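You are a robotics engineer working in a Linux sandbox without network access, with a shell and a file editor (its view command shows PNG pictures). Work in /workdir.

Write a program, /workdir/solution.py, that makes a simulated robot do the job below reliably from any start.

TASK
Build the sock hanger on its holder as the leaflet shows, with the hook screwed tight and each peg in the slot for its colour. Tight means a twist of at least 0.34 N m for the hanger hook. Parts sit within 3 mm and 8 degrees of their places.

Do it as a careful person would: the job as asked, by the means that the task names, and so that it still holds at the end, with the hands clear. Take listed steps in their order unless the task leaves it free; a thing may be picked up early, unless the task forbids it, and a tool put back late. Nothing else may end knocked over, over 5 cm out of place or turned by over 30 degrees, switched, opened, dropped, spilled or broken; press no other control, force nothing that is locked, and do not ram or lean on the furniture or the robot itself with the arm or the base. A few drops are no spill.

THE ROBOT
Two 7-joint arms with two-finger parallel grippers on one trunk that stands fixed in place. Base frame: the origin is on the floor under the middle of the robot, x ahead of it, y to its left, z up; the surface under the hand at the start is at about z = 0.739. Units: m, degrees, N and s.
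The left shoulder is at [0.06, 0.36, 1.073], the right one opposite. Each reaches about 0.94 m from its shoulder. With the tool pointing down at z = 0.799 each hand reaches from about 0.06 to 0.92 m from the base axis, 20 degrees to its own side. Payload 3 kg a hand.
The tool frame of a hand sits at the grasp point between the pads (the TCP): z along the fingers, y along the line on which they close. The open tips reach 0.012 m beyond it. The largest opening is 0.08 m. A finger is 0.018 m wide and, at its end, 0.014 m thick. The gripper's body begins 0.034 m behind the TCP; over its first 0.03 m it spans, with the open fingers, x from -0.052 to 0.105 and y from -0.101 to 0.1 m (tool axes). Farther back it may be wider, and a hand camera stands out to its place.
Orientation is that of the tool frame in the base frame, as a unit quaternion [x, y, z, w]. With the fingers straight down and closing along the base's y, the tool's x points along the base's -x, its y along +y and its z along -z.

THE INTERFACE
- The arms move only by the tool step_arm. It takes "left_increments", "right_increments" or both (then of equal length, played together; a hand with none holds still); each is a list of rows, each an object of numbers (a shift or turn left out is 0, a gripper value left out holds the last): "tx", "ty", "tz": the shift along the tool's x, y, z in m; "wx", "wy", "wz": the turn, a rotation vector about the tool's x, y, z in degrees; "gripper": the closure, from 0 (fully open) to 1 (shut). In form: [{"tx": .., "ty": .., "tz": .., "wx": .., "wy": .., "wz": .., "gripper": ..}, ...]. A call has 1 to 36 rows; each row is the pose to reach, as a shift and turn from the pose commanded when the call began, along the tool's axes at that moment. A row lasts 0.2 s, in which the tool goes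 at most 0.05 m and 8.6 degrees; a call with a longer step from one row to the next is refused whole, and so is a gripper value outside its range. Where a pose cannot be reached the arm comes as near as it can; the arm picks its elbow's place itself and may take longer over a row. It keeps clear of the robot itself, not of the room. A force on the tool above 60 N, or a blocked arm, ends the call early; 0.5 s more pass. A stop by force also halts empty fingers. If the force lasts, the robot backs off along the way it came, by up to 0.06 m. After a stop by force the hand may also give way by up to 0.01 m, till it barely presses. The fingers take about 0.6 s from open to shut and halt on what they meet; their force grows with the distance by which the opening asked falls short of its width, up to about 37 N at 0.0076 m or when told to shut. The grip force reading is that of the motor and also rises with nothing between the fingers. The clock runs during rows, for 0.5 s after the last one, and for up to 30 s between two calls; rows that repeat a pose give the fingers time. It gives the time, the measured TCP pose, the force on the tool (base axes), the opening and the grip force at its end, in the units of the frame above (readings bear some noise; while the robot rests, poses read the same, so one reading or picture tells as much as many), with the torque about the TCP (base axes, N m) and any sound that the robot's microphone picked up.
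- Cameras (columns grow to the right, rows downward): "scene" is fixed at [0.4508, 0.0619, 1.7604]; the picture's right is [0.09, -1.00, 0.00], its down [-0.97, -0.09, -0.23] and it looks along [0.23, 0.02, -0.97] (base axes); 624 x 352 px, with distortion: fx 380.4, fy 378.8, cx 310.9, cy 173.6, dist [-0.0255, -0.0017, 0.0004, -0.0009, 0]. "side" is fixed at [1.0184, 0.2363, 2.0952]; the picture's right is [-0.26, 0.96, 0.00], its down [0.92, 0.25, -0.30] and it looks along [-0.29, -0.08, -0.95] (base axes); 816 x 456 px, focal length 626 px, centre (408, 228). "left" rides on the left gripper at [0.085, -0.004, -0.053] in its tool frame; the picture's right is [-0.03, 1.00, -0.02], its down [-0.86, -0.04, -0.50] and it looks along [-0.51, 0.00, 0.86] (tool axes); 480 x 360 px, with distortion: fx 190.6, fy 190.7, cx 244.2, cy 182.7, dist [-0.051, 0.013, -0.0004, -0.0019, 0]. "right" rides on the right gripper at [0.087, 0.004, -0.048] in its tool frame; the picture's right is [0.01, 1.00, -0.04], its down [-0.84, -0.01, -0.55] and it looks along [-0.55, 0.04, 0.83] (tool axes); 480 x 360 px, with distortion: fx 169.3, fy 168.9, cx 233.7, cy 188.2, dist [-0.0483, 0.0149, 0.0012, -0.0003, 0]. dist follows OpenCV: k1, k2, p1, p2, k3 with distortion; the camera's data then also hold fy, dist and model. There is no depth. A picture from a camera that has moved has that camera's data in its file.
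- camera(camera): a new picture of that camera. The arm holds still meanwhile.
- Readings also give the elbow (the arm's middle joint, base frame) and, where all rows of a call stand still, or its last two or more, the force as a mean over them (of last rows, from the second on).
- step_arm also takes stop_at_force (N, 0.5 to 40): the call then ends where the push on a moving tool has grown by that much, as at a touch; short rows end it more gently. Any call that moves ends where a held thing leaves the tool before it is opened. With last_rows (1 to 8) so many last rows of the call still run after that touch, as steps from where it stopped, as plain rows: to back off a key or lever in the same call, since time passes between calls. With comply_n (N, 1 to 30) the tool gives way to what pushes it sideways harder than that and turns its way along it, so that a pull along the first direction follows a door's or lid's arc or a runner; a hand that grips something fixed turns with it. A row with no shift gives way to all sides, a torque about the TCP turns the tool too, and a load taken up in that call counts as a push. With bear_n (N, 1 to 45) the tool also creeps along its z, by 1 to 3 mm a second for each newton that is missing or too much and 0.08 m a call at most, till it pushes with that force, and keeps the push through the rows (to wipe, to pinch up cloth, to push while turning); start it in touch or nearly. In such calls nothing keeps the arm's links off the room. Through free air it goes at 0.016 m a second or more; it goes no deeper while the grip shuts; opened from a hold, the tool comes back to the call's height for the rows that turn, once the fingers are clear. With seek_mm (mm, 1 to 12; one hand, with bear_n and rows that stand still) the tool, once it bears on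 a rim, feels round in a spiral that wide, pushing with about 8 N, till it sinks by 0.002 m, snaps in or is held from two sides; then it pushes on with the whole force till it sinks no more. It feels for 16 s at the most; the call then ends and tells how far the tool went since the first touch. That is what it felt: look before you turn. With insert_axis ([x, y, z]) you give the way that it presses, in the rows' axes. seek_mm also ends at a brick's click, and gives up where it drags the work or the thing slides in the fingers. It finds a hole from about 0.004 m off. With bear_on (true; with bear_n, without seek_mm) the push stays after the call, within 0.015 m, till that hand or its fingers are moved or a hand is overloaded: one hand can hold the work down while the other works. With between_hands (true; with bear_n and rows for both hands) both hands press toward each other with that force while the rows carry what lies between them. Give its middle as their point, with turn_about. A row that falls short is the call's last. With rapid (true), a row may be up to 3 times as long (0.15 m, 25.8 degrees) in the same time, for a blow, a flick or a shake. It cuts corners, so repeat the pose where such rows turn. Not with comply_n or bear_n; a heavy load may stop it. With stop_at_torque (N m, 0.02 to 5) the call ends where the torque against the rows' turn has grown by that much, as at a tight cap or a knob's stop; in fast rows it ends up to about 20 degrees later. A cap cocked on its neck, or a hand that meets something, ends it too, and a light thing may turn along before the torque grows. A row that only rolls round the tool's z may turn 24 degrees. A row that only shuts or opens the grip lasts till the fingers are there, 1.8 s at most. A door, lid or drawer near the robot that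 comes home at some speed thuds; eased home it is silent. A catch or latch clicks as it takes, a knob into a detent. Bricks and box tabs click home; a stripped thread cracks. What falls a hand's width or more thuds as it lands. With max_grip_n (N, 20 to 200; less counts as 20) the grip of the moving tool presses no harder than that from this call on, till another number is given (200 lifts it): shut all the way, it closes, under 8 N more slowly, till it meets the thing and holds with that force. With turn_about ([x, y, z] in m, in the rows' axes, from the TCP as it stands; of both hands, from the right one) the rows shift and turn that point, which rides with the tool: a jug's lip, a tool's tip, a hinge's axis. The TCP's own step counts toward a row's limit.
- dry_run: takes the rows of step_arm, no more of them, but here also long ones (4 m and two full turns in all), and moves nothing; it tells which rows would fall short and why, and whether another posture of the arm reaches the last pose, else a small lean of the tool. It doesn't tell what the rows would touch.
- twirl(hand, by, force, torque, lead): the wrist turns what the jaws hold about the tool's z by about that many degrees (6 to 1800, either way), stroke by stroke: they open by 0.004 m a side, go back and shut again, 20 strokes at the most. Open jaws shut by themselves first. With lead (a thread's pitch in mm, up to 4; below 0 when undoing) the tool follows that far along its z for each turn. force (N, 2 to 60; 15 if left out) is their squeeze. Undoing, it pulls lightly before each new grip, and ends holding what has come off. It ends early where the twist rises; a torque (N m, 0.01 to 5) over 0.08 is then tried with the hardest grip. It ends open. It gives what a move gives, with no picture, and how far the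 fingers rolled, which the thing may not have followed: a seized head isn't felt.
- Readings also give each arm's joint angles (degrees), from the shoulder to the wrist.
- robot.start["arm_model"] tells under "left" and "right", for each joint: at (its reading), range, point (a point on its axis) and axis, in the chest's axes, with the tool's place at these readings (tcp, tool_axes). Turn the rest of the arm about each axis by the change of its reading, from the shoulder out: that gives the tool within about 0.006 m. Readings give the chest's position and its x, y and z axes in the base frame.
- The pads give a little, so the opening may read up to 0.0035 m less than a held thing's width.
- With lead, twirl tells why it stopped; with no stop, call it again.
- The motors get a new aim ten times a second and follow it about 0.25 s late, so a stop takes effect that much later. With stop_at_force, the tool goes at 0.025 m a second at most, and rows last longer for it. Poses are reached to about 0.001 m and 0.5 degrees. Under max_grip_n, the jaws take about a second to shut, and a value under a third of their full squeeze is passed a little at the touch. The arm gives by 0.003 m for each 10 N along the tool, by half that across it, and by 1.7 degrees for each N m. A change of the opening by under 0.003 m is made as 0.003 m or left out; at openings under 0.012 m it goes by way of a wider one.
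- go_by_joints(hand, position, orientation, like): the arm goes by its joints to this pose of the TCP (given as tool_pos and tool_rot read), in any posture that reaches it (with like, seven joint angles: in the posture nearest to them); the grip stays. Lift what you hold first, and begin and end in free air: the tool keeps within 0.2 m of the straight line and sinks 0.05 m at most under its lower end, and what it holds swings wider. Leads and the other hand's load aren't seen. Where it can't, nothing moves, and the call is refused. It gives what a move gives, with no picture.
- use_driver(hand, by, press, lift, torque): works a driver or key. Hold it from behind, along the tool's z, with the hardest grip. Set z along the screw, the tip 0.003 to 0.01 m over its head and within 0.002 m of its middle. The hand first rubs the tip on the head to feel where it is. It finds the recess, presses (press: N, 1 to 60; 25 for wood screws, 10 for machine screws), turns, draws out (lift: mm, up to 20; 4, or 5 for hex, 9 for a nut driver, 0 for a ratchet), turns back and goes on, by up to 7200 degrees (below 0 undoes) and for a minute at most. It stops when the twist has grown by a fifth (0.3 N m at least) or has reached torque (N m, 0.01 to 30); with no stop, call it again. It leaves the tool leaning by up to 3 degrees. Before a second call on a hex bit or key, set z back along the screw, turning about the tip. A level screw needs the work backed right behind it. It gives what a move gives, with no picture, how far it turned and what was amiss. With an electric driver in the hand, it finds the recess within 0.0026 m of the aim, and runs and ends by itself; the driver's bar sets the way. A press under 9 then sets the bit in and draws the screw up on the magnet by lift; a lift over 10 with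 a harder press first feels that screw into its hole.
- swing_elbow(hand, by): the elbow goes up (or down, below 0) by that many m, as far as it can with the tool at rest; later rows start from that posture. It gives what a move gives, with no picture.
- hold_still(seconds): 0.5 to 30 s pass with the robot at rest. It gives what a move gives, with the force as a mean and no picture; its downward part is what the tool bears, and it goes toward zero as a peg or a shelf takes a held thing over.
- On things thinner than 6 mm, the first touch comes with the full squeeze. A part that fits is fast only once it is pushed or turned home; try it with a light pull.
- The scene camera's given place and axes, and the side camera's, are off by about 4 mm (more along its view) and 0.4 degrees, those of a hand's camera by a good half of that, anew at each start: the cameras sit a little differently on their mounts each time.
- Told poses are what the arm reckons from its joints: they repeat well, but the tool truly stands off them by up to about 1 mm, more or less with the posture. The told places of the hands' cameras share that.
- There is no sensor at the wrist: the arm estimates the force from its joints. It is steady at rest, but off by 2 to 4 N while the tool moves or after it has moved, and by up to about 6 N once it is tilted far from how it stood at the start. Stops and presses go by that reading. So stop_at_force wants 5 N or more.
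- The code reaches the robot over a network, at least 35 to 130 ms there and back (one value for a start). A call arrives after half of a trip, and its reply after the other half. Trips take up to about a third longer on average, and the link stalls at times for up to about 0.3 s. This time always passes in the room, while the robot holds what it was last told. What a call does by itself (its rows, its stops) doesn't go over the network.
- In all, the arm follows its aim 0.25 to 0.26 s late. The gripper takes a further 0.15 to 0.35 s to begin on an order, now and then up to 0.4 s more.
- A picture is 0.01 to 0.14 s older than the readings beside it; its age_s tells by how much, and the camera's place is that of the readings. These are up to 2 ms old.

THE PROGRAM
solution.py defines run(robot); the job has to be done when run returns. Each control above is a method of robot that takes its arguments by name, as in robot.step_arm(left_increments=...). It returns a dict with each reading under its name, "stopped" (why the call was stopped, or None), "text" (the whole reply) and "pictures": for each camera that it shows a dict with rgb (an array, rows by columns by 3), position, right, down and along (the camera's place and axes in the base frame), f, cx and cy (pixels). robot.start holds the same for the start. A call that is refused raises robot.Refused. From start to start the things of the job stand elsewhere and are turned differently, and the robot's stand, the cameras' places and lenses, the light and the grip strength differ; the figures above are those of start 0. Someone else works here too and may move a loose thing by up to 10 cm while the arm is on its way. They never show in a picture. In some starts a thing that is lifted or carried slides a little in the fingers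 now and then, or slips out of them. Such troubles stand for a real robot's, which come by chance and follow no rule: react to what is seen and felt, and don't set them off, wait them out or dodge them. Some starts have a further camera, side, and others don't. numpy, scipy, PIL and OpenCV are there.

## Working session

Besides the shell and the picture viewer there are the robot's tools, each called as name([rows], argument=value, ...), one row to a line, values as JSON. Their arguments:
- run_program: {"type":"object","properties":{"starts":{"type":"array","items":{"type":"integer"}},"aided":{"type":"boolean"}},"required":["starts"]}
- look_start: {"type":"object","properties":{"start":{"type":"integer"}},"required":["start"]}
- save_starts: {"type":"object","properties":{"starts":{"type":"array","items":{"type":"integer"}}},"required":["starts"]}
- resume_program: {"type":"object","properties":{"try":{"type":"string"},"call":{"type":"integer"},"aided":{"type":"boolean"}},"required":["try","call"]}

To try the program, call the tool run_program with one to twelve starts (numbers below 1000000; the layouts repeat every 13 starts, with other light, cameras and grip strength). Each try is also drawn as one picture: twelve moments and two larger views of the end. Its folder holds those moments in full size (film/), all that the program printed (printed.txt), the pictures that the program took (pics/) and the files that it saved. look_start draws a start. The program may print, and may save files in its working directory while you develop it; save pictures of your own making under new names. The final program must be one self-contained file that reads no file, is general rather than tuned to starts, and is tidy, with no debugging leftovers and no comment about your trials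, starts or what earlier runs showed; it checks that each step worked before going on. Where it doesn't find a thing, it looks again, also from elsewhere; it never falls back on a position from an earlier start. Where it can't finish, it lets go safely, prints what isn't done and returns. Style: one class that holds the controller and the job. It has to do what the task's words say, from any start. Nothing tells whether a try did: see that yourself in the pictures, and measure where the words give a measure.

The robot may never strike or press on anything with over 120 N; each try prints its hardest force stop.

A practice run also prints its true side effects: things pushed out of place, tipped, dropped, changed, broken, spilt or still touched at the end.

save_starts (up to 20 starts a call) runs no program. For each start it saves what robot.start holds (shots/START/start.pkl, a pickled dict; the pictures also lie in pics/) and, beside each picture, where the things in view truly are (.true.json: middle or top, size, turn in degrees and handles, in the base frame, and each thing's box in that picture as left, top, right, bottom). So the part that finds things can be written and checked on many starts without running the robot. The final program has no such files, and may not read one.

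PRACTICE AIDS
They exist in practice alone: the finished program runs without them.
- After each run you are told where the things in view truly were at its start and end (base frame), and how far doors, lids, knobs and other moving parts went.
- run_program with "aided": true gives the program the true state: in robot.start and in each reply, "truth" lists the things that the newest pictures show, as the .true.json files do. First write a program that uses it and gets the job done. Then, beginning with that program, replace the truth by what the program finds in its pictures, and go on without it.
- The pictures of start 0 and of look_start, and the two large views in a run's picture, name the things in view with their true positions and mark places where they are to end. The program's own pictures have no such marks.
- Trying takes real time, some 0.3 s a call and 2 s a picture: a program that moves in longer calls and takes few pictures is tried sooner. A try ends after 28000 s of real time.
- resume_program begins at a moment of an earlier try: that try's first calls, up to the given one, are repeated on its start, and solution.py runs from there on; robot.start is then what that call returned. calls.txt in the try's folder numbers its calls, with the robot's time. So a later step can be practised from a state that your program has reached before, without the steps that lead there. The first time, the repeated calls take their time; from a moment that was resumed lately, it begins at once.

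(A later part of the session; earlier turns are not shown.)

```bash
cd /workdir; head -c 29000 src/p6_job.py
```

```text
# ------------------------------------------------------------------------------ the job

class HangerBuilder:
    """Drives the arms and builds the hanger."""

    def __init__(self, robot):
        self.robot = robot
        self.reading = robot.start
        self.mounts = {hand: np.eye(4) for hand in HANDS}
        self.balances = {hand: np.ones(3) for hand in HANDS}
        self.table, self.scale = TABLE_HEIGHT, 1.0
        self.holder = self.leaflet = self.ground = None
        self.parts, self.lost, self.seats, self.failed_moves = [], [], [], []
        self.load = None
        self.aims = {hand: self.tool(hand) for hand in HANDS}

    # Moving

    def tool(self, hand):
        pose = shift(self.reading[hand + "_tool_pos"])
        pose[:3, :3] = Rotation.from_quat(self.reading[hand + "_tool_rot"]).as_matrix()
        return pose

    def opening(self, hand):
        return self.reading[hand + "_grip_width"]

    def play(self, hand, poses, opening=None, **options):
        """Runs the tool through the poses; tells whether nothing stopped it."""
        for first in range(0, len(poses), 20):
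            some = poses[first:first + 20]
            rows = rows_for(self.aims[hand], some)
            if opening is not None:
                rows = [{**row, "gripper": float(np.clip(1 - opening / FULL_OPENING, 0, 1))} for row in rows]
            self.reading = self.robot.step_arm(**{hand + "_increments": rows}, **options)
            if self.load and self.load.hand == hand:
                self.load.part.pose = self.tool(hand) @ self.load.in_tool
            followed = not self.reading["stopped"] and "bear_n" not in options and self.arrived(hand, some[-1])
            self.aims[hand] = blend(some[-1], self.tool(hand), 0.3 if followed else 1.0)
            if self.reading["stopped"]:
                return False
        return True

    def go(self, hand, target, step=0.04, **options):
        return self.play(hand, route(hand, self.aims[hand], target, step), **options)

    def grip(self, hand, opening):
        self.play(hand, [self.aims[hand]], opening)

    def hover(self, hand, pose, height):
        """A pose at least that far over another, where the hand may open wide."""
        heights = self.surroundings()[-1]
        return shift(max(height, lift_needed(hand, pose[None], FULL_OPENING, heights)[0] + 5 * MM) * Z) @ pose

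    def press(self, hand, target, friction):
        """Lowers the tool against up to that much friction until it bottoms; gives its height over the target."""
        if self.go(hand, shift(4 * MM * Z) @ target, 5 * MM, stop_at_force=friction):
            self.go(hand, shift(-(5 + friction / 4) * MM * Z) @ target, 2 * MM, stop_at_force=6 + friction / 6)
        self.relax(hand)
        return self.tool(hand)[2, 3] - target[2, 3]

    def relax(self, hand):
        """Takes the push off a tool that bears on something, and leaves it where it is."""
        push, here = self.reading[hand + "_ft_force"][2], self.tool(hand)
        if push > 5:
            self.aims[hand] = shift(-GIVE_PER_NEWTON * (push - 2) * Z) @ here
            self.go(hand, here)

    def feel_in(self, hand):
        """Feels round for the hole on whose rim the load bears."""
        down = -self.aims[hand][2, :3]
        self.play(hand, [self.aims[hand]] * 3, bear_n=10, seek_mm=4, insert_axis=down.tolist())
        self.relax(hand)

    def others(self, *parts):
        return [other for other in self.parts if all(other is not part for part in parts)]

    def surroundings(self, *but):
        return relief(self.others(*but), self.table, self.scale)

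    def path_to(self, hand, target):
        """Poses that lead to the target over everything that is in the way."""
        start, load = self.aims[hand], self.load if self.load and self.load.hand == hand else None
        heights = self.surroundings(load and load.part)[-1]
        line = np.array([start] + route(hand, start, target, 0.015))
        lifts = np.max([lift_needed(hand, line, opening, heights) for opening in (0.01, 0.045, FULL_OPENING)], 0)
        if load:
            points = apply(load.in_tool, self.scale * part_points(load.part.kind))
            lifts = np.maximum(lifts, depth_in(heights, placed(line, points)).max(1))
        level = (line[:, 2, 3] + lifts).max() + 0.012 if len(line) > 3 else 0
        corners = [start] + [shift(max(level - pose[2, 3], 0) * Z) @ pose for pose in (start, target)] + [target]
        legs = [route(hand, a, b) + [b] for a, b in zip(corners, corners[1:]) if not np.allclose(a, b)]
        return sum(legs, [])[:-1] or [target]

    def arrived(self, hand, target):
        distance, angle = gap(self.tool(hand), target)
        return distance < 5 * MM and angle < 3

    def is_parked(self, hand):
        return np.linalg.norm(self.tool(hand)[:3, 3] - PARKED * (1, SIDES[hand], 1)) < 0.03

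    def park(self, hand):
        if not self.is_parked(hand):
            self.play(hand, self.path_to(hand, pointing_down(PARKED * (1, SIDES[hand], 1))))

    def travel(self, hand, target, opening=None):
        """Takes a hand to a pose in free air, with the other hand out of the way."""
        self.park(HANDS[hand == "left"])
        return self.play(hand, self.path_to(hand, target), opening) and self.arrived(hand, target)

    # Looking

    def look(self, hand):
        picture = self.robot.camera(camera=hand)["pictures"][hand]
        return make_view(picture, hand, self.tool(hand), self.opening(hand), self.mounts[hand], self.balances[hand])

    def look_at(self, point, distance, yaw=0.0, pitch=0.0, hands=HANDS):
        """A picture of a point from about that distance, with the tool turned about so."""
        options = np.array(list(product(range(-40, 41, 20), (-10, 0, 10, 20, 30), (20, 30, 40), (1, 1.25, 1.6, 2, 2.6))))
        tools = np.array([pointing_down(point, yaw + more, lean)
                          @ shift(-CAMERA_IN_TOOL - times * distance * turn(Y, -angle)[:3, 2])
                          for more, lean, angle, times in options])
        prices = np.abs(options - (0, pitch, 30, 1)) @ (1 / 20, 1 / 10, 1 / 20, 6)
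        maps = self.surroundings()
        costs = np.array([prices + pose_costs(hand, shift(-0.02 * Z) @ tools, FULL_OPENING, maps)
                          + 2 * self.is_parked(hand) for hand in hands])
        number, best = np.unravel_index(costs.argmin(), costs.shape)
        if np.isfinite(costs.min()):
            self.travel(hands[number], tools[best], FULL_OPENING)
        return self.look(hands[number])

    def overview(self, attempt):
        """Pictures of the whole table, from somewhat other places at each attempt."""
        views = []
        for hand, x, y in OVERVIEW:
            place = (x + 0.05 * (attempt % 3), y + 0.06 * np.sin(2 * attempt), 1.05)
            self.travel(hand, pointing_down(place, 0, -10), FULL_OPENING)
            views.append(self.look(hand))
        return views

    def survey(self):
        """Finds the holder, calibrates the hand cameras on it and finds all other things."""
        views = []
        for attempt in range(3):
            views += self.overview(attempt)
            for hand in HANDS:
                self.balances[hand][:] = white_balance([view.rgb for view in views if view.hand == hand])
            if self.holder is None:
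                views += self.calibrate(views)
            if self.holder is not None:
                self.parts = [self.holder] + sum(find_racks(views, self.table, self.scale), [])
                self.leaflet = find_leaflet(views, self.table, self.scale, self.parts)
                if self.leaflet is not None and len(self.parts) == 15:
                    break
        else:
            raise RuntimeError("the holder, the racks or the leaflet can't be found")
        pegs = [part for part in self.parts if part.kind == "peg"]
        tops = [apply(peg.pose, MM * SIZE.head_height * Z) for peg in pegs]
        for peg, colour in zip(pegs, share_out_colours([colour_at(views, top, [], self.scale) for top in tops])):
            peg.colour = colour
        self.parts.append(self.leaflet)
        for kinds, colour in ((["hub", "hook"], "teal"), (["arm"] * 4, "white")):
            for part in find_loose(kinds, colour, views, self.table, self.scale, self.parts):
                self.parts.append(part)
                kinds.remove(part.kind)
            self.lost += [new_part(kind, shift(0.2 * Y) @ self.holder.pose, colour) for kind in kinds]
        for part in list(self.lost):
            self.search(part)
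        self.ground = np.vstack([apply(part.pose, self.scale * model(part.kind).points) for part in self.parts])

    def calibrate(self, views):
        """Measures the holder, the kit's scale and the cameras' mounts from close by."""
        found = find_holder(views)
        if found is None:
            return []
        self.holder, self.scale, self.table = found.holder, found.scale, found.holder.pose[2, 3]
        for hand in HANDS:
            self.mounts[hand][:] = found.mounts[hand]
        leaflet = find_leaflet(views, self.table, self.scale, [self.holder])
        self.parts = [part for part in (self.holder, leaflet) if part is not None]
        middle = apply(self.holder.pose, 0.04 * Z)
        close = [self.look_at(middle, distance, SIDES[hand] * yaw, pitch, [hand]) for hand in HANDS
                 for distance, yaw, pitch in ((0.21, 45, 0), (0.21, 0, 20), (0.19, -45, 0), (0.21, -120, 0))]
        self.scale = fit([self.holder], views + close, self.scale, (5, 5, 5, 0, 0, 2), (7, 6, 5, 4, 3, 3, 2, 2, 2),
                         calibrate=True).scale
        self.table = self.holder.pose[2, 3]
        return close

    def read_leaflet(self):
        for yaw in (0, 25, -25):
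            order = read_plan(self.look_at(apply(self.leaflet.pose, PLAN_VIEW), 0.2, yaw, 15), self.leaflet)
            if order is not None:
                return order
        raise RuntimeError("the leaflet's colours can't be read")

    def lay_out(self, colours):
        """The seats of all parts, grouped in the leaflet's steps."""
        s, size = SIZE, self.scale * MM

        def seat(kind, colour, name, on, place, depth, yaw=0):
            return new_place(turn(Z, yaw) @ shift(size * place), on, size * depth, kind=kind, colour=colour, name=name)

        holder = new_place(self.holder.pose, part=self.holder)
        hub = seat("hub", "teal", "hub", holder, (s.socket_top - s.hub_bottom) * Z, s.hub_bottom)
        arm_place = (s.hub_hole_at - s.tenon_at) * X + s.arm_seat * Z
        arms = [seat("arm", "white", f"arm {n + 1}", hub, arm_place, s.hub_top - s.arm_seat, 90 * n) for n in range(4)]
        hook_height = s.arm_seat + s.arm_top
        hook = seat("hook", "teal", "hook", hub, hook_height * Z, s.stud_top - hook_height)
        pegs = [[seat("peg", colour, f"{colour} peg of {arm.name}", arm,
                      (s.slot_first + slot * s.slot_pitch) * X + s.arm_top * Z, s.peg_length) for arm in arms]
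                for slot, colour in enumerate(colours)]
        return [[hub], arms, [hook], *pegs]

    def built(self, *kinds):
        return [seat.part for seat in self.seats if seat.part is not None and seat.kind in kinds]

    def with_pegs(self, part):
        """A part together with the pegs that hang in it."""
        return [part] + [peg for peg in self.parts if peg.carrier is part]

    def refit(self, body, views, freedom, guesses=None, pivot=None):
        """Fits parts anew from guessed poses of the first one; tells whether the pictures show them."""
        trials = [[new_part(part.kind, guess @ inverse(body[0].pose) @ part.pose) for part in body]
                  for guess in guesses or [body[0].pose]]
        shares = [fit(trial, views, self.scale, freedom, (6, 4, 3, 2, 2), self.others(*body),
                      None if pivot is None else shift(apply(trial[0].pose, pivot))).share for trial in trials]
        if max(shares) > 0.55:
            for part, found in zip(body, trials[np.argmax(shares)]):
                part.pose = found.pose
        return max(shares) > 0.55

    def follow(self, place, views):
        """Measures anew a part that sits in its place, within the play that it has there."""
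        part, tenon = place.part, self.scale * MM * SIZE.tenon_at * X
        if part.kind != "arm":
            return self.refit(self.with_pegs(part), views, (2, 2, 0, 0, 0, 1.5))
        swings = [pose_of(place) @ shift(tenon) @ turn(Z, angle) @ shift(-tenon) for angle in range(-9, 10, 3)]
        return self.refit(self.with_pegs(part), views, (1.5, 1.5, 0, 0, 0, 2), [part.pose] + swings, tenon)

    def shows_colour(self, part, views):
        if part.kind == "peg" and part.pose[2, 2] > 0.9:
            rgb = colour_at(views, apply(part.pose, MM * SIZE.head_height * Z), [], self.scale)
            return rgb is not None and nearest_colour(rgb) == part.colour
        matches = [evidence(view, part.colour, self.table, self.scale, self.others(part)) for view in views]
        score, area = silhouette_score(part, views, matches, self.scale)
        return score > 0.2 * area

    def confirm(self, part, views):
        """Tells whether a loose part still is about where it was, and measures it anew."""
        if part.carrier is not None:
            shown = self.refit(self.with_pegs(part.carrier), views, (3, 3, 0, 0, 0, 2))
        else:
            lean = 0 if is_upright(part) else 1
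            shown = self.refit([part], views, (4, 4, lean / 5, lean, lean, 4), look_alikes(part))
        return shown and self.shows_colour(part, views)

    def search(self, part, attempts=2):
        """Looks for a part that isn't where it was thought to be: first around there, then all over the table."""
        rack, near = part.carrier, np.r_[part.pose[:2, 3], self.table]
        self.lost = [other for other in self.lost if other is not part]
        views = []
        for attempt in range(attempts + 1):
            views += self.overview(attempt - 1) if attempt else [self.look_at(near, 0.3, yaw) for yaw in (-50, 50)]
            if rack is not None and refind_rack(self.with_pegs(rack), views, self.table, self.scale, self.parts):
                if self.confirm(part, views):
                    return
            self.parts = self.others(part) if rack is None else self.parts
            for found in find_loose([part.kind], part.colour, views, self.table, self.scale, self.others(part)):
                self.parts = self.others(part) + [found]
                return
        self.parts, part.carrier = self.others(part), None
        self.lost.append(part)

    # Planning

    def stations(self, part, maps):
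        """Places where a part can be put down to be taken anew, each with a way round for it."""
        places = []
        if part.kind != "peg" or part.pose[2, 2] < 0.9:
            places += [(new_place(pose), np.eye(4)) for pose in free_spots(part, maps, self.table, self.scale, self.ground)]
        if part.kind == "peg":
            slots = [new_place(local, new_place(rack.pose, part=rack), self.scale * MM * SIZE.peg_length)
                     for rack in self.parts if rack.kind == "rack" for local in rack_places(np.eye(4), self.scale)]
            places += [(slot, way) for slot, way in product(slots, ways_in("peg"))
                       if all(gap(pose_of(slot), other.pose)[0] > 0.015 for other in self.parts)]
        return places

    def way_out(self, part, others):
        """The shift that gets a part out from under the others, or None."""
        if part.carrier is not None:
            return 0 * Z
        roofs, walls = (relief([other for other in others if other.kind not in kinds], self.table, self.scale)[0]
                        for kinds in (["holder"], ["hub", "arm", "hook"]))
        return way_free(part, self.scale, roofs, walls, self.holder.pose[:3, 3])

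    def taking_costs(self, part, grips, *more):
        """Costs by hand and grip of taking a part from among the others, and more."""
        others = self.others(part) + list(more)
        way = self.way_out(part, others)
        if way is None:
            return np.full((len(HANDS), len(grips.poses)), np.inf)
        poses = [shift(share * way) @ part.pose for share in np.linspace(0, 1, 5 if way.any() else 1)]
        costs = holding_costs(poses, grips, relief(others, self.table, self.scale)).max(0) + REGRIP_COST * way.any()
        for failed in self.failed_moves:
            if failed.part is part:
                costs[HANDS.index(failed.hand)] += [3 * (gap(grip, failed.grip)[1] < 8) for grip in grips.poses]
        return costs

    def plan(self, part, seats, aside=False):
        """For each seat, the part's next move on its cheapest way there.

        With aside, that move ends on a spot that will stay clear of the hanger.
        """
        grips, maps = firm_grips(part.kind, self.scale), self.surroundings(part)
        start = self.taking_costs(part, grips)
        ends = [[(seat, way) for way in ways_in(part.kind)] for seat in seats]
        goals = [ending_costs(ways, grips, maps) + fitting_costs(part.kind, ways, grips) for ways in ends]
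        moves = [cheapest_move(part, grips, ways, start + costs + (np.inf if aside else 0)) for ways, costs in zip(ends, goals)]
        if max(move.cost for move in moves) < 2 * REGRIP_COST:
            return moves
        if aside:
            maps = relief(self.others(part) + [stand_in(seat) for seat in self.seats[:5]], self.table, self.scale)
        stops = self.stations(part, maps)
        stop_costs = ending_costs(stops, grips, maps)
        onward = np.array([onward_costs(costs, stop_costs) for costs in goals])[..., None, None]
        moves = [cheapest_move(part, grips, stops, start + stop_costs + rest, move) for move, rest in zip(moves, onward)]
        if min(move.cost for move in moves) < ROUGH_COST or part.carrier is not None:
            return moves
        grips = rough_grips(part, self.scale)
        best = np.argsort(self.taking_costs(part, grips).min(0))[:60]
        grips = grip_set(*(values[best] for values in vars(grips).values()))
        totals = self.taking_costs(part, grips) + ending_costs(stops, grips, maps) + ROUGH_COST / 2
        totals[[place.on is not None or angle_between(place.local[2, :3], part.pose[2, :3]) > 1 for place, _ in stops]] = np.inf
        return [cheapest_move(part, grips, stops, totals + rest.clip(0, ROUGH_COST), move) for move, rest in zip(moves, onward)]

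    def hemmed_in_by(self, seat, loose):
        """The loose parts that will be hard to take once a seat is filled."""
        near = [part for part in loose if seat.kind in ("hub", "arm") and part.kind in ("arm", "hook")
                and gap(part.pose, pose_of(seat))[0] < 0.28]
        return [part for part, grips in ((part, firm_grips(part.kind, self.scale)) for part in near)
                if self.taking_costs(part, grips, stand_in(seat)).min() >= self.taking_costs(part, grips).min() + 5]

    def next_move(self, seats):
        """The move to make for a step's empty seats, with the loose parts shared out among them, or None."""
        loose = self.others(*(seat.part for seat in self.seats))
        wanted = [part for part in loose if (part.kind, part.colour) == (seats[0].kind, seats[0].colour)]
        in_the_way = [self.hemmed_in_by(seat, loose) for seat in seats]
        options = [self.plan(part, seats) for part in wanted]
        costs = np.reshape([[min(move.cost, 1000) for move in row] for row in options], (-1, len(seats)))
        allowed = [(i, j) for i, j in np.argwhere(costs < 1000) if all(part is wanted[i] for part in in_the_way[j])]
        shared_out = [pair for pair in zip(*linear_sum_assignment(costs)) if pair in allowed and costs[pair] < ROUGH_COST / 2]
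        if allowed:
            i, j = max(shared_out, key=costs.item) if shared_out else min(allowed, key=costs.item)
            return options[i][j]
        moves = [move for part in loose if any(part is other for other in sum(in_the_way, [])) for move in
                 self.plan(part, [seat for seat in self.seats if seat.kind == part.kind and seat.part is None], aside=True)]
        moves = [move for move in moves if np.isfinite(move.cost)] or [options[i][j] for i, j in np.argwhere(costs < 1000)]
        return min(moves, key=lambda move: move.cost, default=None)

    def put_aside(self, move):
        """Changes a move so that it puts the load down to be taken anew, if there is a place for that."""
        maps = self.surroundings(move.part)
        stops = self.stations(move.part, maps)
        tools = [shift(3 * MM * Z) @ pose_of(place) @ way @ inverse(self.load.in_tool) for place, way in stops]
        costs = pose_costs(move.hand, np.reshape(tools, (-1, 4, 4)), move.opening, maps)
        if np.isfinite(costs).any():
            move.place, move.way = stops[costs.argmin()]

    # Handling parts

    def holding(self):
        width = self.scale * MM * GRIP_WIDTH[self.load.part.kind]
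        return abs(self.opening(self.load.hand) - width) < 3.5 * MM

    def reach_for(self, hand, target, opening):
        """Brings the open fingers down round a part; tells whether nothing was in their way."""
        self.grip(hand, opening)
        if self.go(hand, shift(0.04 * Z) @ target, 0.02):
            self.go(hand, target, 5 * MM, stop_at_force=9)
        return gap(self.tool(hand), target)[0] < 3 * MM

    def pick(self, move):
        """Takes the part; gives None if it has to be planned for anew, else whether it is held."""
        hand, part = move.hand, move.part
        if not self.travel(hand, self.hover(hand, part.pose @ move.grip, 0.06), FULL_OPENING):
            return False
        if not self.confirm(part, [self.look(hand)]):
            return self.search(part)
        target = part.pose @ move.grip
        if np.isinf(pose_costs(hand, target[None], OPENING[part.kind], self.surroundings(part))[0]):
            return None
        if self.reach_for(hand, target, OPENING[part.kind]):
            self.grip(hand, 0.0)
            self.load = Record(part=part, hand=hand, in_tool=inverse(move.grip))
            if self.holding():
                self.go(hand, shift((0.085 if part.kind == "peg" else 0.025) * Z) @ target, 0.012)
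                return True
            self.load = None
            self.grip(hand, max(OPENING[part.kind], self.opening(hand) + 8 * MM))
        self.go(hand, self.hover(hand, self.aims[hand], 0.04), 0.02)
        return False

    def aim(self, move):
        """Brings the load over its place by a picture that shows both; gives the tool's end pose, or None."""
        hand, part, place = move.hand, move.part, move.place
        above = shift((place.depth + 8 * MM) * Z)
        target = pose_of(place) @ move.way @ inverse(self.load.in_tool)
        for _ in range(3):
            if not (self.holding() and self.travel(hand, above @ target) and self.holding()):
                return None
            view = self.look(hand)
            self.load.in_tool = measure_held(part, view, self.scale, self.others(part))
            if place.on is not None:
                self.follow(place.on, [view])
            before, target = target, pose_of(place) @ move.way @ inverse(self.load.in_tool)
            distance, angle = gap(before, target)
            if distance < 4 * MM and angle < 3:
                break
            nearly_in = shift((3 * MM + place.depth / 6) * Z) @ target
            if np.isinf(pose_costs(hand, nearly_in[None], OPENING[part.kind], self.surroundings(part))[0]):
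                return None
        self.play(hand, route(hand, self.aims[hand], above @ target, 5 * MM) + [above @ target])
        return target if self.holding() else None

    def insert(self, move, target):
        """Lowers the load into its place, feeling for the way where it catches; tells whether it went in."""
        hand, place = move.hand, move.place
        if move.part.kind == "peg":
            # Once in the push fit, a peg can't be drawn back without lifting the hanger.
            self.go(hand, shift(PUSH_FIT_LENGTH * Z) @ target, 5 * MM, stop_at_force=7)
            entered = self.tool(hand)[2, 3] - target[2, 3] < PUSH_FIT_LENGTH + 0.01
            if entered and self.holding():
                self.press(hand, target, 30 if place.on.part.kind == "arm" else 7)
            return entered
        if move.part.kind == "hook" and place.on is not None:
            target = shift((place.depth - MM) * Z) @ target
        left = self.press(hand, target, 7)
        if left > 2.5 * MM and place.on is not None and self.holding():
            self.feel_in(hand)
            left = self.press(hand, shift((self.tool(hand) - target)[:3, 3] * (1, 1, 0)) @ target, 15)
        return left < 2.5 * MM and self.holding()

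    def deliver(self, move):
        """Puts the load in its place, aiming anew each time that it misses; tells whether it is in."""
        for _ in range(3):
            target = self.aim(move)
            if target is None:
                return False
            if self.insert(move, target):
                return True
            self.go(move.hand, shift((move.place.depth + 8 * MM) * Z) @ self.aims[move.hand], 0.012)
        return False

    def let_go(self):
        hand, kind = self.load.hand, self.load.part.kind
        self.load = None
        self.grip(hand, max(OPENING[kind], self.opening(hand) + 8 * MM))
        self.go(hand, self.hover(hand, self.aims[hand], 0.045), 0.015)

    def twist(self, hand):
        return self.reading[hand + "_wrist_torque"][2]

    def tighten(self, hand, idle_twist):
        """Turns the held hook on by single degrees; tells whether the twist rose to tight."""
        for _ in range(25):
            self.play(hand, [self.aims[hand] @ turn(Z, 1.0)])
            twists = [self.twist(hand) - idle_twist]
            while len(twists) < 3 and np.mean(twists) > TIGHT_TWIST - 0.1:
                self.play(hand, [self.aims[hand]])
                twists.append(self.twist(hand) - idle_twist)
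            if len(twists) == 3 and np.mean(twists) > TIGHT_TWIST:
                return True
        return False

    def screw(self, move):
        """Runs the hook down the stud in half turns, letting go of its ring to go back; tells whether it is tight."""
        hand, hook, idle_twists = move.hand, move.part, [self.twist(move.hand)]
        grip, pose = inverse(self.load.in_tool), levelled(move.part.pose)
        for stroke in range(22):
            by = max(SIDES[hand] * posture(hand, pose @ grip).roll + 100, 10)
            turns = [pose @ turn(Z, -angle) @ shift(-self.scale * THREAD_LEAD * angle / 360 * Z)
                     for angle in np.linspace(0, by, int(by / 8) + 2)]
            if self.play(hand, [shift(-MM * Z) @ turned @ grip for turned in turns], stop_at_torque=0.3):
                idle_twists.append(self.twist(hand))
            elif self.holding() and self.tighten(hand, np.median(idle_twists)):
                return True
            pose = shift(turns[-1][:3, 3]) @ turn(Z, heading(hook.pose[:3, 0]))
            grip = max((move.grip, move.grip @ turn(Z, 180)), key=lambda g: SIDES[hand] * posture(hand, pose @ g).roll)
            load, self.load, hook.pose = self.load, None, pose
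            self.grip(hand, 0.06)
            self.go(hand, pose @ grip)
            if stroke % 3 == 1 and self.refit([hook], [self.look(hand)], (0.3, 0.3, 3, 0, 0, 5)):
                pose = shift([*pose[:2, 3], hook.pose[2, 3]]) @ turn(Z, heading(pose[:3, 0]))
                self.go(hand, pose @ grip)
            self.grip(hand, 0.0)
            self.load, load.in_tool = load, inverse(grip)
            if not self.holding():
                break
        return False

    def height_in_place(self, part, place, view):
        """How far over its place a picture shows the part, or None if it isn't there."""
        self.follow(place.on, [view])
        wanted = pose_of(place)
        if part.kind == "hook":
            wanted = shift(wanted[:3, 3]) @ turn(Z, heading(part.pose[:3, 0]))
        guesses = [shift(z * MM * Z) @ wanted for z in range(0, 30 if part.kind == "peg" else 1, 4)]
        freedom = (2, 2, 2, 0.3, 0.3, 3) if part.kind == "arm" else (0.2, 0.2, 2, 0, 0, 3 * (part.kind != "peg"))
        if not (self.refit([part], [view], freedom, guesses) and self.shows_colour(part, [view]) and is_upright(part)):
            return None
        return part.pose[2, 3] - wanted[2, 3]

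    def push_home(self, peg, place):
        """Presses a peg down with the tips of the shut fingers."""
        top = apply(pose_of(place), self.scale * MM * SIZE.head_height * Z)
        tools = np.array([pointing_down(top, yaw, pitch) @ shift(-12 * MM * Z)
                          for yaw, pitch in product(range(0, 360, 10), (0, -15, 15))])
        maps = self.surroundings(peg)
        costs = np.array([pose_costs(hand, tools, 0.0, maps) + self.is_parked(hand) for hand in HANDS])
        number, best = np.unravel_index(costs.a
```

```bash
cd /workdir; tail -c +29001 src/p6_job.py
```

```text
rgmin(), costs.shape)
        hand, target = HANDS[number], tools[best]
        if np.isfinite(costs.min()) and self.travel(hand, self.hover(hand, target, 0.045), 0.0):
            self.press(hand, target, 40)
            self.go(hand, self.hover(hand, target, 0.045), 0.015)

    def sits(self, part, place, view):
        """Tells whether the part is in its place, looking again if in doubt; a peg that stands proud is pushed home."""
        for yaw in (0, 60, -60, None):
            height = self.height_in_place(part, place, view)
            if height is not None and abs(height) < (1.8 if part.kind == "peg" else 2.5) * MM:
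                part.pose = levelled(shift(-height * Z) @ part.pose)
                return True
            if yaw is None:
                return False
            if height is not None and height > 0 and place.on.part.kind == "arm":
                self.push_home(part, place)
            view = self.look_at(pose_of(place)[:3, 3], 0.16, yaw)

    def carry_out(self, move):
        """Takes a part to its place, and sees that it is there or else where it went."""
        hand, part = move.hand, move.part
        picked = self.pick(move)
        if not picked:
            self.failed_moves += [move] if picked is False else []
            return
        part.carrier = None
        done = self.deliver(move)
        if not done and self.holding():
            self.failed_moves.append(move)
            move = self.way_out() or move
            done = self.deliver(move)
        place = move.place
        if done and part.kind == "hook" and place.on is not None:
            done = self.screw(move)
        self.let_go()
        if done and place.on is None:
            part.pose = pose_of(place)
        elif done and self.sits(part, place, self.look(hand)):
            place.part = part
            part.carrier = place.on.part if part.kind == "peg" else None
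        else:
            self.search(part)

    def square_up(self):
        """Lines the hub and the arms up with the holder; they all have some play. Tells whether they are square."""
        hub, *arms = self.seats[:5]
        for attempt in range(9):
            view = self.look_at(apply(self.holder.pose, 0.08 * Z), 0.22, 0, -10)
            for place in (hub.on, hub, *arms):
                self.follow(place, [view])
            turns = np.array([heading((inverse(pose_of(hub) @ arm.local) @ arm.part.pose)[:3, 0]) for arm in arms])
            hub_turn = heading((inverse(pose_of(hub)) @ hub.part.pose)[:3, 0])
            errors = np.maximum(np.abs(turns), np.abs(turns - hub_turn))
            if errors.max() < 0.9 + 0.08 * attempt or attempt == 8:
                return np.abs(turns).max() < 2.5
            self.swing(arms[(errors + np.abs(turns - hub_turn)).argmax()])

    def swing(self, seat):
        """Leads an arm between loose fingers to both of the hub's stops and back, which centres it in the hub."""
        centre, (grips, _) = pose_of(seat.on), grips_for(seat.part, self.scale)
        poses = [centre @ turn(Z, angle) @ seat.local for angle in (SOCKET_PLAY, -SOCKET_PLAY, 0.3)]
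        costs = holding_costs([seat.part.pose] + poses, grips, OPENING["arm"], self.surroundings(seat.part)).max(0)
        costs += [[self.is_parked(hand)] for hand in HANDS] - grips[:, 0, 3] / 0.02
        number, best = np.unravel_index(costs.argmin(), costs.shape)
        hand, target = HANDS[number], seat.part.pose @ grips[best]
        if np.isfinite(costs.min()) and self.travel(hand, self.hover(hand, target, 0.05), OPENING["arm"]):
            if self.reach_for(hand, target, OPENING["arm"]):
                self.grip(hand, self.scale * MM * (SIZE.arm_width + 1.5))
                for pose in poses:
                    self.go(hand, pose @ grips[best], 3 * MM, stop_at_force=10)
                self.grip(hand, OPENING["arm"])
            self.go(hand, self.hover(hand, self.aims[hand], 0.05), 0.02)

    # The job

    def do_step(self, seats):
        """Fills the seats of one step of the leaflet."""
        self.failed_moves = []
        for _ in range(8 + 4 * len(seats)):
            empty = [seat for seat in seats if seat.part is None]
            if not empty:
                return
            move = self.next_move(empty)
            if move is None:
                break
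            self.carry_out(move)
        if any(seat.part is None for seat in seats):
            raise RuntimeError(f"no {seats[0].colour} {seats[0].kind} could be brought to its seat")

    def build(self):
        self.survey()
        steps = self.lay_out(self.read_leaflet())
        self.seats = sum(steps, [])
        for seats in steps:
            self.do_step(seats)
        self.square_up()
        for hand in HANDS:
            self.park(hand)


def run(robot):
    HangerBuilder(robot).build()
```

```bash
cd /workdir; cat src/p3_vision.py
```

```text
# ---------------------------------------------------------------------------- pictures

def make_view(picture, hand=None, tool=None, opening=0.0, mount=None, balance=1.0):
    """A picture with its camera; mount holds the correction that all views of a camera share."""
    u, _, vt = np.linalg.svd(np.array([picture["right"], picture["down"], picture["along"]]).T)
    told = shift(picture["position"])
    told[:3, :3] = u @ vt
    rgb = np.asarray(picture["rgb"])
    return Record(rgb=rgb, told=told, hand=hand, tool=tool, opening=opening, balance=balance,
                  mount=np.eye(4) if mount is None else mount,
                  focal=np.array([picture["f"], picture.get("fy", picture["f"])]),
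                  centre=np.array([picture["cx"], picture["cy"]]) - PIXEL_OFFSET,
                  distortion=np.array(picture.get("dist", np.zeros(5)), float))


def camera_of(view):
    return view.told @ view.mount


def project(view, points):
    """Pixels of points, and whether they fall within the picture."""
    local = apply(inverse(camera_of(view)), points)
    depth = np.maximum(local[..., 2], 1e-4)
    x, y = (local[..., 0] / depth).clip(-9, 9), (local[..., 1] / depth).clip(-9, 9)
    k1, k2, p1, p2, k3 = view.distortion
    r2 = np.minimum(x * x + y * y, 5.0)
    gain = 1 + r2 * (k1 + r2 * (k2 + r2 * k3))
    pixels = np.stack([x * gain + 2 * p1 * x * y + p2 * (r2 + 2 * x * x),
                       y * gain + 2 * p2 * x * y + p1 * (r2 + 2 * y * y)], -1) * view.focal + view.centre
    limit = np.array(view.rgb.shape[1::-1]) - 4
    return pixels, (r2 < 4.0) & (pixels > 3).all(-1) & (pixels < limit).all(-1)


def rays_of(view, pixels):
    normal = (np.reshape(pixels, (-1, 1, 2)) - view.centre) / view.focal
    normal = cv2.undistortPoints(normal, np.eye(3), view.distortion).reshape(-1, 2)
    return unit(np.c_[normal, np.ones(len(normal))] @ camera_of(view)[:3, :3].T)


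def on_level(view, pixels, height):
    """Where the pixels' sight lines meet a level plane."""
    eye, rays = camera_of(view)[:3, 3], rays_of(view, pixels)
    return eye + rays * ((height - eye[2]) / np.minimum(rays[:, 2:], -1e-3))


def sample(image, pixels):
    pixels = np.asarray(pixels, np.float32)
    grid = pixels.reshape(-1, pixels.shape[-2], 2)
    values = cv2.remap(image, grid, None, cv2.INTER_LINEAR, borderMode=cv2.BORDER_REPLICATE)
    return values.reshape(pixels.shape[:-1] + image.shape[2:])


def in_sight(view, points, parts, scale):
    """Which points the picture shows, hidden neither by the fingers nor by the parts."""
    eye = camera_of(view)[:3, 3]
    seen = project(view, points)[1]
    if view.tool is not None:
        into = inverse(view.tool)
        body = [[(-0.03, -0.11, -0.1), (0.018, 0.11, -0.032)]]
        boxes = np.vstack([grown(finger_boxes(view.opening), 2 * MM), body])
        seen &= ~hidden_by(boxes, (), apply(into, eye), apply(into, points))
    for part in parts:
        shape, into = model(part.kind), inverse(part.pose)
        origin, local = apply(into, eye) / scale, apply(into, points) / scale
        rays = local - origin
        nearest = (-rays @ origin / (rays ** 2).sum(1)).clip(0, 1)
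        near = seen & (np.linalg.norm(origin + nearest[:, None] * rays, axis=1) < shape.reach)
        if near.any():
            seen[near] = ~hidden_by(grown(shape.boxes, -MM), shape.cylinders + MM * np.array([-1, 1, -1]),
                                    origin, local[near])
    return seen


def best_views(views, place, parts, scale):
    """The three views that show most of the ground round a place, from nearby and from above."""
    points = place + 0.035 * np.array(list(product(range(-2, 3), range(-2, 3), [0])))
    merits = []
    for view in views:
        toward = camera_of(view)[:3, 3] - place
        merits.append(in_sight(view, points, parts, scale).mean() ** 3 * toward[2] / (toward @ toward))
    return [views[n] for n in np.argsort(merits)[::-1][:3] if merits[n] >= 0.1 * max(merits)]


def outline(part, view, scale, others=()):
    """The part's edges that a view should show: points, tangents and their sample numbers."""
    shape = model(part.kind)
    eye = apply(inverse(part.pose), camera_of(view)[:3, 3]) / scale
    toward = eye - shape.points
    span = np.linalg.norm(toward, axis=1)
    sideways = unit(np.cross(shape.tangents, toward))
    across = np.cross(sideways, shape.tangents)
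    facing = np.c_[(shape.normals_a * across).sum(1), (shape.normals_b * across).sum(1)]
    outward = shape.normals_a + shape.normals_b
    is_round, is_crease = ~outward.any(1), (facing > 0).all(1)
    sideways[(sideways * outward).sum(1) < 0] *= -1
    points = shape.points + shape.radii[:, None] * np.where(is_crease[:, None], unit(outward), sideways)
    face_pixels = (facing * shape.widths).min(1) * view.focal[0] / span
    keep = np.where(is_crease, (face_pixels > 3.0) & (shape.radii < 1.5 * MM), is_round | (facing > 0).any(1))
    keep &= np.abs((shape.tangents * toward).sum(1)) < 0.97 * span
    numbers = np.flatnonzero(keep)
    points = apply(part.pose, scale * points[numbers])
    seen = in_sight(view, points, [part] + [p for p in others if p is not part], scale)
    return points[seen], shape.tangents[numbers[seen]] @ part.pose[:3, :3].T, numbers[seen]


def find_edges(view, points, tangents, reach):
    """Searches across each model edge for the picture's edge.

    Gives the offsets in pixels, the edges' strengths and how a point's offset changes as it moves.
    """
    pixels = project(view, points)[0]
    slopes = np.stack([project(view, points + 1e-4 * axis)[0] - pixels for axis in (X, Y, Z)], -1) / 1e-4
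    along = unit(np.einsum("nij,nj->ni", slopes, tangents))
    across = along[:, ::-1] * (1, -1)
    steps = np.arange(-reach - 1.5, reach + 1.6, 0.5)
    line = pixels[:, None] + steps[:, None] * across[:, None]
    image, blur = view.rgb.astype(np.float32), max(1.0, reach / 3)
    profile = np.mean([sample(image, line + side * along[:, None]) for side in (-1.5, -0.5, 0.5, 1.5)], 0)
    change = np.linalg.norm(ndimage.gaussian_filter1d(profile, blur, axis=1, order=1, mode="nearest"), axis=-1)
    change = (change * 24 / np.sqrt(profile.mean((1, 2)) + 44)[:, None])[:, 2:-2]
    before, here, after = change[:, :-2], change[:, 1:-1], change[:, 2:]
    steps = steps[3:-3]
    merit = here * ((here >= before) & (here > after)) * np.exp(-(steps / reach) ** 2)
    best = np.arange(len(points)), merit.argmax(1)
    bend = np.minimum(before[best] - 2 * here[best] + after[best], -1e-6)
    offsets = steps[best[1]] + (0.25 * (before[best] - after[best]) / bend).clip(-0.5, 0.5)
    return offsets, here[best] * (merit[best] > 0), np.einsum("ni,nij->nj", across, slopes)


def edge_weights(offsets, strengths, tolerance):
    return ((strengths - 2) / 8).clip(0, 1) / (1 + (offsets / tolerance) ** 2) ** 2


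def fit(body, views, scale, freedom, reaches=(4, 3, 2, 2), others=(), frame=None, calibrate=False):
    """Moves parts, as one rigid body, so that their edges match the pictures.

    freedom holds the expected errors along (mm) and about (degrees) the axes of frame. With
    calibrate, the scale and the camera's mount are fitted too. Gives the share of the edges
    that were found in place, their number, and the scale.
    """
    frame = shift(middle_of(body[0], scale)) if frame is None else frame
    mounts = list({id(view.mount): view.mount for view in views}.values())
    sigmas = [MM * np.array(freedom[:3]), np.radians(freedom[3:]), [0.03]]
    sigmas += [[3 * MM] * 3 + [0.005] * 3] * len(mounts) + [[0.25 * MM] * 3 + [0.0005] * 3] * len(views)
    stiffness = 1 / np.maximum(np.concatenate(sigmas if calibrate else sigmas[:2]), 1e-7) ** 2
    total = np.zeros(len(stiffness))
    for number, mount in enumerate(mounts if calibrate else ()):
        total[7 + 6 * number:][:6] = np.r_[mount[:3, 3], np.radians(rotation_of(mount))]
    found = expected = 0
    for reach in reaches:
        normal, right, found, expected = np.diag(stiffness), -stiffness * total, 0, 0
        for (number, view), part in product(enumerate(views), body):
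            points, tangents, _ = outline(part, view, scale, [*body, *others])
            if len(points) < 4:
                continue
            offsets, strengths, slopes = find_edges(view, points, tangents, reach)
            rows = np.zeros((len(points), len(total)))
            rows[:, :6] = motion_slopes(frame, points, slopes)
            if calibrate:
                shared = 7 + 6 * [mount is view.mount for mount in mounts].index(True)
                own = 7 + 6 * (len(mounts) + number)
                rows[:, 6] = (slopes * (points - part.pose[:3, 3])).sum(1)
                rows[:, shared:shared + 6] = rows[:, own:own + 6] = -motion_slopes(camera_of(view), points, slopes)
                offsets = offsets - rows[:, own:own + 6] @ total[own:own + 6]
            weights = edge_weights(offsets, strengths, reach / 2.5) * 2
            normal += rows.T @ (rows * weights[:, None])
            right += rows.T @ (weights * offsets)
            found += np.sum((np.abs(offsets) < 0.9) & (strengths > 3))
            expected += len(points)
        step = np.linalg.solve(normal, right)
        total += step
        motion = frame @ small_motion(step[:6]) @ inverse(frame)
        frame = frame @ shift(step[:3])
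        for part in body:
            part.pose = motion @ part.pose
        if calibrate:
            scale *= 1 + step[6]
            for number, mount in enumerate(mounts):
                mount[:] = mount @ small_motion(step[7 + 6 * number:][:6])
    return Record(share=found / max(expected, 1), count=found, scale=scale)


def small_motion(step):
    return shift(step[:3]) @ turn(np.degrees(step[3:]))


def motion_slopes(frame, points, slopes):
    return np.c_[slopes @ frame[:3, :3], np.cross(points - frame[:3, 3], slopes) @ frame[:3, :3]]
```

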